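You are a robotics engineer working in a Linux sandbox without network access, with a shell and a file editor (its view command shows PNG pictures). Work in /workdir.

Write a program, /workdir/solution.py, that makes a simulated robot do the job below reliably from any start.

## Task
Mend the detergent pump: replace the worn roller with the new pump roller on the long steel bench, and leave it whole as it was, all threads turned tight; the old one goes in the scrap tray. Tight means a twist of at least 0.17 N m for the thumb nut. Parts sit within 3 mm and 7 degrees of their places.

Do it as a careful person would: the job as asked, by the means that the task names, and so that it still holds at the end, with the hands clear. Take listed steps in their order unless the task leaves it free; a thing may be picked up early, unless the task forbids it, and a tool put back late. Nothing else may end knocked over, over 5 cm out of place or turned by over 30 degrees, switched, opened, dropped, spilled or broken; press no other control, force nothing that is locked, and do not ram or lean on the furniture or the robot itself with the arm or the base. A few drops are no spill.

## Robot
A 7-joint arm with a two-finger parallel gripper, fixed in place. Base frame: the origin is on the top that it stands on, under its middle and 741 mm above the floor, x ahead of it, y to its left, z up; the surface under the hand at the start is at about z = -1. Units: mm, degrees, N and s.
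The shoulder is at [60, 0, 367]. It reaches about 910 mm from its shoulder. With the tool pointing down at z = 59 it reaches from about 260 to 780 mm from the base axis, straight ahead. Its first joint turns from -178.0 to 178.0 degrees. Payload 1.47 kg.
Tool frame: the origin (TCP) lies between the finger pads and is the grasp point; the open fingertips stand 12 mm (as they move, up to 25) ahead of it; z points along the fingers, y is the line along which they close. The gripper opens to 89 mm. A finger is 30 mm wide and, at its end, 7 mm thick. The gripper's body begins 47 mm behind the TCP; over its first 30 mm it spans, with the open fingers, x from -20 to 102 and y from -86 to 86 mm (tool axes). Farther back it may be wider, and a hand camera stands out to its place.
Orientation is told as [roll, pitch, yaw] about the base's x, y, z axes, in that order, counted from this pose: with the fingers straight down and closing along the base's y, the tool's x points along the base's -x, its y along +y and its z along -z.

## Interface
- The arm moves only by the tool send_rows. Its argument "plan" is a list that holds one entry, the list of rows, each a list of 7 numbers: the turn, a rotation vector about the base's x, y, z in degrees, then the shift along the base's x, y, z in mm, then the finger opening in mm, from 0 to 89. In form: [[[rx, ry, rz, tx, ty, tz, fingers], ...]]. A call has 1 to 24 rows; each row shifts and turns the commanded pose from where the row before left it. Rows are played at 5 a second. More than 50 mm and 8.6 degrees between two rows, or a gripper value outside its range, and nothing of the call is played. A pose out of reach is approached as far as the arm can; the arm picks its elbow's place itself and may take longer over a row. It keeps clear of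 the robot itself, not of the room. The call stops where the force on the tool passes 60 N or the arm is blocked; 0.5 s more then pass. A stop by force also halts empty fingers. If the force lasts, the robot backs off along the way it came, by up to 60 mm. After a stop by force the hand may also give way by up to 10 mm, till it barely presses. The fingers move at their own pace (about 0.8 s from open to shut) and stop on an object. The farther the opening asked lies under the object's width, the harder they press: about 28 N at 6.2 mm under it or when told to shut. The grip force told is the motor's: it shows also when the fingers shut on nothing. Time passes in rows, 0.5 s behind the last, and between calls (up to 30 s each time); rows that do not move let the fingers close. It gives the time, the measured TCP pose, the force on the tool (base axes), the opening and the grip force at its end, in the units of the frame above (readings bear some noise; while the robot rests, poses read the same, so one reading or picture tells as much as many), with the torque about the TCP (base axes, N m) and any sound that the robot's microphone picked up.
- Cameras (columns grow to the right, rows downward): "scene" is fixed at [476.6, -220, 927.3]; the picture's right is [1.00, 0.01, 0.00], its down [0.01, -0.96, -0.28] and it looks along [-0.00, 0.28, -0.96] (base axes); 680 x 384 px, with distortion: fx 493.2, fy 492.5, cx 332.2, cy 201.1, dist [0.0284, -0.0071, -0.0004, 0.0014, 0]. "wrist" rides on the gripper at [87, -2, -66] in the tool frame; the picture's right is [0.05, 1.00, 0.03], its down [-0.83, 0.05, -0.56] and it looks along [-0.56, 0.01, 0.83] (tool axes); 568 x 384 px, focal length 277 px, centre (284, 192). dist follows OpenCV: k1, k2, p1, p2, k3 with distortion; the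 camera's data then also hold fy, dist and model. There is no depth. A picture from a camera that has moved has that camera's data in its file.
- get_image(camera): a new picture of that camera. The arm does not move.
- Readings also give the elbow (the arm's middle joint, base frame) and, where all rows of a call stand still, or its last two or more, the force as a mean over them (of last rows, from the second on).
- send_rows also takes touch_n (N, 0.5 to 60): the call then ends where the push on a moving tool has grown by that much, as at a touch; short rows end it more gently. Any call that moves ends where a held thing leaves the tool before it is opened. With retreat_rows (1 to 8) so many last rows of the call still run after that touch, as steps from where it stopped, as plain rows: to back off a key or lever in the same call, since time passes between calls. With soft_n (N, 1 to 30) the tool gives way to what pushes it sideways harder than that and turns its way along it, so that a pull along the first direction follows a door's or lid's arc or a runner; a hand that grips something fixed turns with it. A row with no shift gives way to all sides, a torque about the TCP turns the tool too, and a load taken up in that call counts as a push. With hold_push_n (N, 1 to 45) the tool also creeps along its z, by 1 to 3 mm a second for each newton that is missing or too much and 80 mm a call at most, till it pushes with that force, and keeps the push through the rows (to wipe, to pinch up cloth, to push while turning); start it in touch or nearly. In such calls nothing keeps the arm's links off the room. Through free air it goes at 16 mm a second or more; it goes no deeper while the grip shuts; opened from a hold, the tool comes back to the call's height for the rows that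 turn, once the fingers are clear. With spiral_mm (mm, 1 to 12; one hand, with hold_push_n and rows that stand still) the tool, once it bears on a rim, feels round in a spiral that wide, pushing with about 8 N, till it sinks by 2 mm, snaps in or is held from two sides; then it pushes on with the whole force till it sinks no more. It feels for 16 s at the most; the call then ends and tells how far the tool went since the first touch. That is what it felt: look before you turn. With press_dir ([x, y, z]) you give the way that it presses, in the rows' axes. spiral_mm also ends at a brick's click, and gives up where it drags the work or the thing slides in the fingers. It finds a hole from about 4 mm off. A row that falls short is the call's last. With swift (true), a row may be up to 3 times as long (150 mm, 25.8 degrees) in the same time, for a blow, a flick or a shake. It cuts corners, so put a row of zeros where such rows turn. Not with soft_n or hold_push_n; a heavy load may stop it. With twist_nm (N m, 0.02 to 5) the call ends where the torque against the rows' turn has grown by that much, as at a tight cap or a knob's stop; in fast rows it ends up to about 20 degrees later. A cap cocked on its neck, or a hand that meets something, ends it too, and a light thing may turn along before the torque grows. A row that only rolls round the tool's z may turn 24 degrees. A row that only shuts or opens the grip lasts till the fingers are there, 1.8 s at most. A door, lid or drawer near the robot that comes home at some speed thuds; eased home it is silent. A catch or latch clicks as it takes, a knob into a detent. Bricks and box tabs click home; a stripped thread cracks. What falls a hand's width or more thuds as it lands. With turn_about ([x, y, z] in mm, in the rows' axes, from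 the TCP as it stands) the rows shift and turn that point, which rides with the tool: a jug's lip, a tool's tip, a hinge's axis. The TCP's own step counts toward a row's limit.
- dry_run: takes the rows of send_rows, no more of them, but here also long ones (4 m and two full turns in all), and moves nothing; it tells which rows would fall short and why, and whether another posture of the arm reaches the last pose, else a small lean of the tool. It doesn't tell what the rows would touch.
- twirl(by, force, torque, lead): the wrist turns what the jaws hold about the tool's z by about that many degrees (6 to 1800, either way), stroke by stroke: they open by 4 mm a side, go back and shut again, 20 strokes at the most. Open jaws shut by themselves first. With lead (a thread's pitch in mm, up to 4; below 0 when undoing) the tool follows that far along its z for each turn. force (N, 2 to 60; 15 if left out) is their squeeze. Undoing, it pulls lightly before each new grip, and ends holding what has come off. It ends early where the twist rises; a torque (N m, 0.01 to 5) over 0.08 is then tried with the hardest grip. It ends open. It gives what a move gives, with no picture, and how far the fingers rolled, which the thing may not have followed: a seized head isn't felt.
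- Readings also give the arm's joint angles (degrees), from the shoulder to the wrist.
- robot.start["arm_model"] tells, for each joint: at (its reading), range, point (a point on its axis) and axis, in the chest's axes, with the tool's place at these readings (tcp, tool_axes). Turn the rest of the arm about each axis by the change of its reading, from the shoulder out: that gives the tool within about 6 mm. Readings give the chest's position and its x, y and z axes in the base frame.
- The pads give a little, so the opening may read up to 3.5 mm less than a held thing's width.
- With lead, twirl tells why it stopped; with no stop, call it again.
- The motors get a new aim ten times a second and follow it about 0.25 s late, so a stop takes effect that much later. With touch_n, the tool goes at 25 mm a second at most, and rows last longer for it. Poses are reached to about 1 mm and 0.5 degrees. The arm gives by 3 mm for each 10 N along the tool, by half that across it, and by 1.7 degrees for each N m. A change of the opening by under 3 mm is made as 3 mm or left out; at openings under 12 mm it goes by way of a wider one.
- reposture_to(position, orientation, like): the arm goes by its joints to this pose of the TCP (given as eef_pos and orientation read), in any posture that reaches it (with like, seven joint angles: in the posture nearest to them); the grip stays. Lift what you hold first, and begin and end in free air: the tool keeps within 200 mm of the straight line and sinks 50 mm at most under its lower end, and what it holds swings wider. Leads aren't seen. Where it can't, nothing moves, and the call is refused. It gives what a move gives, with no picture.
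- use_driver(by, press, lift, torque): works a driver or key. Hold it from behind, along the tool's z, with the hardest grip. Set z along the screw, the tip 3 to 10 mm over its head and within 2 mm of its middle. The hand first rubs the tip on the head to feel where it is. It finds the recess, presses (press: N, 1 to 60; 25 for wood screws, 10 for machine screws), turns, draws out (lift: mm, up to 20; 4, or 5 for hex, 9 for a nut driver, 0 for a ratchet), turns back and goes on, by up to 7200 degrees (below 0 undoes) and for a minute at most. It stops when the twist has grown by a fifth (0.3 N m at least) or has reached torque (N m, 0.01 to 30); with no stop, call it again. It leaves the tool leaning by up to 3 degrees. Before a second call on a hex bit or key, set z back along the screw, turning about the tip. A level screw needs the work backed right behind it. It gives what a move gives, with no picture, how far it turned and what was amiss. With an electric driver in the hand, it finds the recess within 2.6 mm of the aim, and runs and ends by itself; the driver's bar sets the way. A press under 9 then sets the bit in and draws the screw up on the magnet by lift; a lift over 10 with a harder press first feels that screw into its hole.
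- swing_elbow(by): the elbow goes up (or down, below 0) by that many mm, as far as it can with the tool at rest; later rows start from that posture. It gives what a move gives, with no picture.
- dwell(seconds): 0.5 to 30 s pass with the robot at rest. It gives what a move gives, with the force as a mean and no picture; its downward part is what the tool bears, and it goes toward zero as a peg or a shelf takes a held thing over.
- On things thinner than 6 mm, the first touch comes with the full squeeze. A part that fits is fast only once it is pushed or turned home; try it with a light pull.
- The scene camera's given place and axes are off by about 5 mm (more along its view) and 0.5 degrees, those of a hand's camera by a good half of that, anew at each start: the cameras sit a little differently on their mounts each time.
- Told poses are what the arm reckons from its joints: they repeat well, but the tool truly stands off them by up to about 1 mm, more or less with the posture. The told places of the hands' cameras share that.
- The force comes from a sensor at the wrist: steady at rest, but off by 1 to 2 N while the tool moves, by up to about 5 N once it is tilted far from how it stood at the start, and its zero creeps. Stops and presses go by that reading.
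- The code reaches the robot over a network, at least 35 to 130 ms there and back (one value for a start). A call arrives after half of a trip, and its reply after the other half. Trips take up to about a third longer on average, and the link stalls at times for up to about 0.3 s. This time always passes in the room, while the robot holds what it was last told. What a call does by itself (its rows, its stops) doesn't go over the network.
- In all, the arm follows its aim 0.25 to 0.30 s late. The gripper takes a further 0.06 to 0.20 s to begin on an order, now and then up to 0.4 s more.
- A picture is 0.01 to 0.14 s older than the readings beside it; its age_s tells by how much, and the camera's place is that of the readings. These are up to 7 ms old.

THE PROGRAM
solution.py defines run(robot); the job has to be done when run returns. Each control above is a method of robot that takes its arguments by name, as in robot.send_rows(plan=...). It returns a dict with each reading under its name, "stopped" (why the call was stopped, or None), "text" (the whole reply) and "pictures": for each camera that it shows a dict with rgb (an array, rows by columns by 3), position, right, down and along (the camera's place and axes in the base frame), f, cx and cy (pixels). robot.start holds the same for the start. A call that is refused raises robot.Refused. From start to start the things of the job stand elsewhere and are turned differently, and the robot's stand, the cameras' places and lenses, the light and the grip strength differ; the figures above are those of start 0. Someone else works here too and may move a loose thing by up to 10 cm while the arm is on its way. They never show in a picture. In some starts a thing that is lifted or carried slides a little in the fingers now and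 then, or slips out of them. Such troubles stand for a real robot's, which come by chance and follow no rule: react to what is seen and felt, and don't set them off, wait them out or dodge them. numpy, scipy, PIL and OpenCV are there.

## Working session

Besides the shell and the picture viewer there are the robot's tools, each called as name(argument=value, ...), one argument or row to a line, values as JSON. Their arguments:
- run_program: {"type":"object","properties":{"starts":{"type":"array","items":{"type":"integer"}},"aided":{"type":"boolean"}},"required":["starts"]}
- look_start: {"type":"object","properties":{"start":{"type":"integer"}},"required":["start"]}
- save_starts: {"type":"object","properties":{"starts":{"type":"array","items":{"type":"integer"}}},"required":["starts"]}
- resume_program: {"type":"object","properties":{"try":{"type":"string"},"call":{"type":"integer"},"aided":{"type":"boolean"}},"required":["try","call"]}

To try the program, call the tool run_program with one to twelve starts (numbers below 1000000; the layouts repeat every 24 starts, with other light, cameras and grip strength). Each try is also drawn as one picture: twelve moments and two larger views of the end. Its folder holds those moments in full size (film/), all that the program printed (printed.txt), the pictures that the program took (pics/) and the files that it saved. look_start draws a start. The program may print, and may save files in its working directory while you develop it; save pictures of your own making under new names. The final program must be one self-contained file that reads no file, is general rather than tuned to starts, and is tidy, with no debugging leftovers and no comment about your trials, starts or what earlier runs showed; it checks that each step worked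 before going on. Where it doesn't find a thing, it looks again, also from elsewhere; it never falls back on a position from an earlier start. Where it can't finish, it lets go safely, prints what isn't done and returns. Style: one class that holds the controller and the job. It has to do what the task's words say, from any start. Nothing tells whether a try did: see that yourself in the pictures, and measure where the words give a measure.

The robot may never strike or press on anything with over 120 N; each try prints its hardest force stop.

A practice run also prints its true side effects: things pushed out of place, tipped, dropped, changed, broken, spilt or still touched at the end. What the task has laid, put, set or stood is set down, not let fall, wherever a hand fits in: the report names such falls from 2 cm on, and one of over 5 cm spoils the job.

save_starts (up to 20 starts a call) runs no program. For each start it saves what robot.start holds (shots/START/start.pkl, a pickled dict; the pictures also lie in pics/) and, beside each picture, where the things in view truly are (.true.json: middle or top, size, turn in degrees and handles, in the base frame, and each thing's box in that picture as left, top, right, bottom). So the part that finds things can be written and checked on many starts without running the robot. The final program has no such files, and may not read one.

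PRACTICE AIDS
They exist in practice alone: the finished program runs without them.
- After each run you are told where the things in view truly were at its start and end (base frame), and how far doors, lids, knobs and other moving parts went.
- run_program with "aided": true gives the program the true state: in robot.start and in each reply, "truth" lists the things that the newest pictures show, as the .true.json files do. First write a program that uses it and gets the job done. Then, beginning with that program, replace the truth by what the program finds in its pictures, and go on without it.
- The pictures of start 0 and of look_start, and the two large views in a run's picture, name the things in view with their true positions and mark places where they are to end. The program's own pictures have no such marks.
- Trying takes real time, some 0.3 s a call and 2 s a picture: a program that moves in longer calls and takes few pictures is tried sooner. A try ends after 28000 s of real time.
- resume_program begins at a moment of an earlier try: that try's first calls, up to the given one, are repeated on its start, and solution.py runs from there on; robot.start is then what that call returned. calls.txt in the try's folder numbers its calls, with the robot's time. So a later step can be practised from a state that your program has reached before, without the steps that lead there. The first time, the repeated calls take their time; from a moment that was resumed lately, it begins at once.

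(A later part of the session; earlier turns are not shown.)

run_program(
  starts=[144009,240009,240100,240105,28,240022],
  aided=true,
)

```text
start 144009: the program ran to its end; ended at 16 s after 12 calls; force stops 0; side effects: none; picture: runs/069_start144009/film.png
truly, at the start (base frame, mm): pump roller middle [112.0, 618.0, 58.0], turned 56.0 degrees; pump roller middle [61.0, 716.0, 11.0], turned 156.0 degrees; pump roller middle [93.0, 655.0, 58.0], turned 56.0 degrees; roller retainer middle [108.0, 645.0, 79.0], turned 56.0 degrees; pump cover middle [113.0, 642.0, 78.0], turned 56.0 degrees; thumb nut middle [79.0, 590.0, 105.0], turned 56.0 degrees; thumb nut middle [147.0, 693.0, 107.0], turned 169.0 degrees; worn roller middle [135.0, 652.0, 58.0], turned 57.0 degrees; scrap tray top [234.0, 766.0, 3.0], turned 69.0 degrees; leaflet middle [-421.0, 450.0, 131.0], turned 59.0 degrees; ice cream tap middle [-234.0, 319.0, 68.0], turned 79.0 degrees; draw lever middle [-213.0, 500.0, 31.0], turned 54.0 degrees; draw lever middle [-139.0, 468.0, 31.0], turned 68.0 degrees; pivot pin middle [-90.0, 495.0, 5.0], turned -31.0 degrees; draw lever middle [-40.0, 396.0, 31.0], turned 55.0 degrees; leaflet middle [-69.0, 763.0, 131.0], turned 59.0 degrees
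truly, at the end (base frame, mm): pump roller middle [112.0, 618.0, 58.0], turned 56.0 degrees; pump roller middle [61.0, 716.0, 11.0], turned 156.0 degrees; pump roller middle [93.0, 655.0, 58.0], turned 56.0 degrees; roller retainer middle [108.0, 645.0, 79.0], turned 56.0 degrees; pump cover middle [113.0, 642.0, 78.0], turned 56.0 degrees; thumb nut middle [79.0, 590.0, 105.0], turned 56.0 degrees; thumb nut middle [147.0, 693.0, 107.0], turned 169.0 degrees; worn roller middle [135.0, 652.0, 58.0], turned 57.0 degrees; scrap tray top [234.0, 766.0, 3.0], turned 69.0 degrees; detergent pump middle [122.0, 636.0, 51.0], turned 56.0 degrees; leaflet middle [-69.0, 763.0, 131.0], turned 59.0 degrees; scrap tray middle [234.0, 766.0, 13.0], turned 69.0 degrees; pivot pin middle [-90.0, 495.0, 5.0], turned -31.0 degrees; draw lever middle [-40.0, 396.0, 31.0], turned 55.0 degrees; pizza box left back ear middle [265.0, 868.0, 0.0], turned to 0.0 degrees (shut 90.0, open 0.0); draw lever middle [-139.0, 468.0, 31.0], turned 68.0 degrees
truly, parts that move: pizza box left back ear turns from 90 (shut) to 0 (open) degrees: 0 at the start, 0 to 0 on the way, 0 at the end
RESULT None [115.88722241 644.62489293  -2.0729357 ] 1 [81.3, 36.2, 6.1, 65.1, -3.7, 78.7, 1.9]

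start 240009: the program ran to its end; ended at 11 s after 7 calls; force stops 0; side effects: none; picture: runs/069_start240009/film.png
truly, at the start (base frame, mm): pump roller middle [112.0, 618.0, 58.0], turned 56.0 degrees; pump roller middle [61.0, 716.0, 11.0], turned 156.0 degrees; pump roller middle [93.0, 655.0, 58.0], turned 56.0 degrees; roller retainer middle [108.0, 645.0, 79.0], turned 56.0 degrees; pump cover middle [113.0, 642.0, 78.0], turned 56.0 degrees; thumb nut middle [79.0, 590.0, 105.0], turned 56.0 degrees; thumb nut middle [147.0, 693.0, 107.0], turned 169.0 degrees; worn roller middle [135.0, 652.0, 58.0], turned 57.0 degrees; scrap tray top [234.0, 766.0, 3.0], turned 69.0 degrees; ice cream tap middle [-234.0, 319.0, 68.0], turned 79.0 degrees; draw lever middle [-139.0, 468.0, 31.0], turned 68.0 degrees; draw lever middle [-213.0, 500.0, 31.0], turned 54.0 degrees; draw lever middle [-40.0, 396.0, 31.0], turned 55.0 degrees; leaflet middle [-421.0, 450.0, 131.0], turned 59.0 degrees; pivot pin middle [-90.0, 495.0, 5.0], turned -31.0 degrees; drip tray middle [-24.0, 242.0, 9.0], turned 102.0 degrees
truly, at the end (base frame, mm): pump roller middle [112.0, 618.0, 58.0], turned 56.0 degrees; pump roller middle [61.0, 716.0, 11.0], turned 156.0 degrees; pump roller middle [93.0, 655.0, 58.0], turned 56.0 degrees; roller retainer middle [108.0, 645.0, 79.0], turned 56.0 degrees; pump cover middle [113.0, 642.0, 78.0], turned 56.0 degrees; thumb nut middle [79.0, 590.0, 105.0], turned 56.0 degrees; thumb nut middle [147.0, 693.0, 107.0], turned 169.0 degrees; worn roller middle [135.0, 652.0, 58.0], turned 57.0 degrees; scrap tray top [234.0, 766.0, 3.0], turned 69.0 degrees; detergent pump middle [122.0, 636.0, 51.0], turned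 56.0 degrees; leaflet middle [-69.0, 763.0, 131.0], turned 59.0 degrees; scrap tray middle [234.0, 766.0, 13.0], turned 69.0 degrees; pivot pin middle [-90.0, 495.0, 5.0], turned -31.0 degrees; pizza box left back ear middle [265.0, 868.0, 0.0], turned to 0.0 degrees (shut 90.0, open 0.0); draw lever middle [-40.0, 396.0, 31.0], turned 55.0 degrees; pizza box left side middle [357.0, 812.0, 0.0], turned to 0.0 degrees (shut 90.0, open 0.0)
truly, parts that move: pizza box left back ear turns from 90 (shut) to 0 (open) degrees: 0 at the start, 0 to 0 on the way, 0 at the end; pizza box left side turns from 90 (shut) to 0 (open) degrees: 0 at the start, 0 to 0 on the way, 0 at the end
RESULT None [116.67430471 642.45061805  -2.470418  ] 0 [73.0, 39.3, 19.2, 61.7, -12.0, 81.0, 5.7]

start 240100: the program ran to its end; ended at 8 s after 6 calls; force stops 0; side effects: none; picture: runs/069_start240100/film.png
truly, at the start (base frame, mm): pump roller middle [107.0, 446.0, 49.0], turned 73.0 degrees; pump roller middle [54.0, 285.0, 4.0], turned 69.0 degrees; pump roller middle [80.0, 474.0, 49.0], turned 73.0 degrees; roller retainer middle [96.0, 470.0, 68.0], turned 73.0 degrees; pump cover middle [102.0, 468.0, 67.0], turned 73.0 degrees; thumb nut middle [85.0, 413.0, 92.0], turned 73.0 degrees; thumb nut middle [118.0, 523.0, 94.0], turned -76.0 degrees; worn roller middle [118.0, 483.0, 49.0], turned 73.0 degrees; scrap tray top [147.0, 603.0, -3.0], turned -127.0 degrees; draw lever middle [-188.0, 280.0, 25.0], turned 64.0 degrees; pivot pin middle [-131.0, 328.0, 0.0], turned -34.0 degrees; draw lever middle [-268.0, 328.0, 25.0], turned 69.0 degrees; leaflet middle [-98.0, 595.0, 125.0], turned 56.0 degrees; draw lever middle [-114.0, 234.0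, 25.0], turned 47.0 degrees; ice cream tap middle [-260.0, 162.0, 57.0], turned 62.0 degrees; detergent pump middle [111.0, 465.0, 41.0], turned 73.0 degrees
truly, at the end (base frame, mm): pump roller middle [107.0, 446.0, 49.0], turned 73.0 degrees; pump roller middle [54.0, 285.0, 4.0], turned 69.0 degrees; pump roller middle [80.0, 474.0, 49.0], turned 73.0 degrees; roller retainer middle [96.0, 470.0, 68.0], turned 73.0 degrees; pump cover middle [102.0, 468.0, 67.0], turned 73.0 degrees; thumb nut middle [85.0, 413.0, 92.0], turned 73.0 degrees; thumb nut middle [118.0, 523.0, 94.0], turned -76.0 degrees; worn roller middle [118.0, 483.0, 49.0], turned 73.0 degrees; scrap tray top [147.0, 603.0, -3.0], turned -127.0 degrees; carbon cartridge middle [257.0, 388.0, 106.0], turned -75.0 degrees; detergent pump middle [111.0, 465.0, 41.0], turned 73.0 degrees; leaflet middle [-98.0, 595.0, 125.0], turned 56.0 degrees; scrap tray middle [147.0, 603.0, 7.0], turned -127.0 degrees; pizza box left back ear middle [241.0, 684.0, -6.0], turned to 0.0 degrees (shut 90.0, open 0.0); pivot pin middle [-131.0, 328.0, 0.0], turned -34.0 degrees; pizza box left side middle [330.0, 624.0, -6.0], turned to 0.0 degrees (shut 90.0, open 0.0)
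truly, parts that move: pizza box left back ear turns from 90 (shut) to 0 (open) degrees: 0 at the start, 0 to 0 on the way, 0 at the end; pizza box left side turns from 90 (shut) to 0 (open) degrees: 0 at the start, 0 to 0 on the way, 0 at the end
RESULT None [104.45618926 466.39308092  -7.82399412] 0 [116.7, 0.2, -32.8, 115.6, 0.0, 64.1, -0.1]

start 240105: the program ran to its end; ended at 10 s after 8 calls; force stops 0; side effects: none; picture: runs/069_start240105/film.png
truly, at the start (base frame, mm): pump roller middle [112.0, 618.0, 58.0], turned 56.0 degrees; pump roller middle [61.0, 716.0, 11.0], turned 156.0 degrees; pump roller middle [93.0, 655.0, 58.0], turned 56.0 degrees; roller retainer middle [108.0, 645.0, 79.0], turned 56.0 degrees; pump cover middle [113.0, 642.0, 78.0], turned 56.0 degrees; thumb nut middle [79.0, 590.0, 105.0], turned 56.0 degrees; thumb nut middle [147.0, 693.0, 107.0], turned 169.0 degrees; worn roller middle [135.0, 652.0, 58.0], turned 57.0 degrees; scrap tray top [234.0, 766.0, 3.0], turned 69.0 degrees; leaflet middle [-421.0, 450.0, 131.0], turned 59.0 degrees; ice cream tap middle [-234.0, 319.0, 68.0], turned 79.0 degrees; draw lever middle [-213.0, 500.0, 31.0], turned 54.0 degrees; draw lever middle [-139.0, 468.0, 31.0], turned 68.0 degrees; pivot pin middle [-90.0, 495.0, 5.0], turned -31.0 degrees; draw lever middle [-40.0, 396.0, 31.0], turned 55.0 degrees; leaflet middle [-69.0, 763.0, 131.0], turned 59.0 degrees
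truly, at the end (base frame, mm): pump roller middle [112.0, 618.0, 58.0], turned 56.0 degrees; pump roller middle [61.0, 716.0, 11.0], turned 156.0 degrees; pump roller middle [93.0, 655.0, 58.0], turned 56.0 degrees; roller retainer middle [108.0, 645.0, 79.0], turned 56.0 degrees; pump cover middle [113.0, 642.0, 78.0], turned 56.0 degrees; thumb nut middle [79.0, 590.0, 105.0], turned 56.0 degrees; thumb nut middle [147.0, 693.0, 107.0], turned 169.0 degrees; worn roller middle [135.0, 652.0, 58.0], turned 57.0 degrees; scrap tray top [234.0, 766.0, 3.0], turned 69.0 degrees; detergent pump middle [122.0, 636.0, 51.0], turned 56.0 degrees; leaflet middle [-69.0, 763.0, 131.0], turned 59.0 degrees; scrap tray middle [234.0, 766.0, 13.0], turned 69.0 degrees; pivot pin middle [-90.0, 495.0, 5.0], turned -31.0 degrees; draw lever middle [-40.0, 396.0, 31.0], turned 55.0 degrees; pizza box left back ear middle [265.0, 868.0, 0.0], turned to 0.0 degrees (shut 90.0, open 0.0); draw lever middle [-139.0, 468.0, 31.0], turned 68.0 degrees
truly, parts that move: pizza box left back ear turns from 90 (shut) to 0 (open) degrees: 0 at the start, 0 to 0 on the way, 0 at the end
RESULT None [114.53842013 644.04138094  -2.25221366] 0 [76.7, 38.5, 15.5, 62.3, -9.5, 80.5, 4.7]

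start 28: the program ran to its end; ended at 10 s after 6 calls; force stops 0; side effects: none; picture: runs/069_start28/film.png
truly, at the start (base frame, mm): pump roller middle [107.0, 446.0, 49.0], turned 73.0 degrees; pump roller middle [54.0, 285.0, 4.0], turned 69.0 degrees; pump roller middle [80.0, 474.0, 49.0], turned 73.0 degrees; roller retainer middle [96.0, 470.0, 68.0], turned 73.0 degrees; pump cover middle [102.0, 468.0, 67.0], turned 73.0 degrees; thumb nut middle [85.0, 413.0, 92.0], turned 73.0 degrees; thumb nut middle [118.0, 523.0, 94.0], turned -76.0 degrees; worn roller middle [118.0, 483.0, 49.0], turned 73.0 degrees; scrap tray top [147.0, 603.0, -3.0], turned -127.0 degrees; ice cream tap middle [-260.0, 162.0, 57.0], turned 62.0 degrees; draw lever middle [-188.0, 280.0, 25.0], turned 64.0 degrees; draw lever middle [-268.0, 328.0, 25.0], turned 69.0 degrees; draw lever middle [-114.0, 234.0, 25.0], turned 47.0 degrees; pivot pin middle [-131.0, 328.0, 0.0], turned -34.0 degrees; leaflet middle [-464.0, 298.0, 125.0], turned 56.0 degrees; leaflet middle [-98.0, 595.0, 125.0], turned 56.0 degrees
truly, at the end (base frame, mm): pump roller middle [107.0, 446.0, 49.0], turned 73.0 degrees; pump roller middle [54.0, 285.0, 4.0], turned 69.0 degrees; pump roller middle [80.0, 474.0, 49.0], turned 73.0 degrees; roller retainer middle [96.0, 470.0, 68.0], turned 73.0 degrees; pump cover middle [102.0, 468.0, 67.0], turned 73.0 degrees; thumb nut middle [85.0, 413.0, 92.0], turned 73.0 degrees; thumb nut middle [118.0, 523.0, 94.0], turned -76.0 degrees; worn roller middle [118.0, 483.0, 49.0], turned 73.0 degrees; scrap tray top [147.0, 603.0, -3.0], turned -127.0 degrees; carbon cartridge middle [257.0, 388.0, 106.0], turned -75.0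 degrees; detergent pump middle [111.0, 465.0, 41.0], turned 73.0 degrees; leaflet middle [-98.0, 595.0, 125.0], turned 56.0 degrees; scrap tray middle [147.0, 603.0, 7.0], turned -127.0 degrees; pizza box left back ear middle [241.0, 684.0, -6.0], turned to 0.0 degrees (shut 90.0, open 0.0); pivot pin middle [-131.0, 328.0, 0.0], turned -34.0 degrees; pizza box left side middle [330.0, 624.0, -6.0], turned to 0.0 degrees (shut 90.0, open 0.0)
truly, parts that move: pizza box left back ear turns from 90 (shut) to 0 (open) degrees: 0 at the start, 0 to 0 on the way, 0 at the end; pizza box left side turns from 90 (shut) to 0 (open) degrees: 0 at the start, 0 to 0 on the way, 0 at the end
RESULT None [103.44900222 465.91325682  -6.94326558] 0 [106.7, 2.5, -23.1, 112.7, 1.1, 65.2, -0.8]

start 240022: the program ran to its end; ended at 10 s after 7 calls; force stops 0; side effects: none; picture: runs/069_start240022/film.png
truly, at the start (base frame, mm): pump roller middle [235.0, -510.0, 57.0], turned -82.0 degrees; pump roller middle [348.0, -666.0, 11.0], turned -32.0 degrees; pump roller middle [273.0, -525.0, 57.0], turned -82.0 degrees; roller retainer middle [256.0, -527.0, 77.0], turned -82.0 degrees; pump cover middle [250.0, -528.0, 76.0], turned -82.0 degrees; thumb nut middle [241.0, -469.0, 103.0], turned 121.0 degrees; thumb nut middle [258.0, -587.0, 102.0], turned -82.0 degrees; worn roller middle [241.0, -550.0, 57.0], turned -82.0 degrees; scrap tray top [260.0, -667.0, 3.0], turned -91.0 degrees
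truly, at the end (base frame, mm): pump roller middle [235.0, -510.0, 57.0], turned -82.0 degrees; pump roller middle [348.0, -666.0, 11.0], turned -32.0 degrees; pump roller middle [273.0, -525.0, 57.0], turned -82.0 degrees; roller retainer middle [256.0, -527.0, 77.0], turned -82.0 degrees; pump cover middle [250.0, -528.0, 76.0], turned -82.0 degrees; thumb nut middle [241.0, -469.0, 103.0], turned 121.0 degrees; thumb nut middle [258.0, -587.0, 102.0], turned -82.0 degrees; worn roller middle [241.0, -550.0, 57.0], turned -82.0 degrees; scrap tray top [260.0, -667.0, 3.0], turned -91.0 degrees; detergent pump middle [239.0, -530.0, 50.0], turned -82.0 degrees; leaflet middle [481.0, -493.0, 132.0], turned -84.0 degrees; scrap tray middle [260.0, -667.0, 13.0], turned -91.0 degrees; pivot pin middle [334.0, -268.0, 6.0], turned -174.0 degrees; pizza box left back ear middle [280.0, -779.0, 1.0], turned to 0.0 degrees (shut 90.0, open 0.0); pizza box left side middle [173.0, -791.0, 1.0], turned to 0.0 degrees (shut 90.0, open 0.0); pizza box left lid wing middle [387.0, -776.0, 1.0], turned to 0.0 degrees (shut 90.0, open 0.0)
truly, parts that move: pizza box left front ear turns from 90 (shut) to 0 (open) degrees: 0 at the start, 0 to 0 on the way, 0 at the end; pizza box left side turns from 90 (shut) to 0 (open) degrees: 0 at the start, 0 to 0 on the way, 0 at the end; pizza box left back ear turns from 90 (shut) to 0 (open) degrees: 0 at the start, 0 to 0 on the way, 0 at the end; pizza box left lid wing turns from 90 (shut) to 0 (open) degrees: 0 at the start, 0 to 0 on the way, 0 at the end
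RESULT None [ 247.03531374 -526.12431957   -3.99559201] 0 [-87.9, 18.2, 21.4, 93.7, -7.2, 69.5, 4.9]
```

```bash
cd /workdir && cp /tmp/solution_068.py solution.py; md5sum solution.py
```

```text
5a89753f9f076eee34cf6c2a993dedd7  solution.py
```

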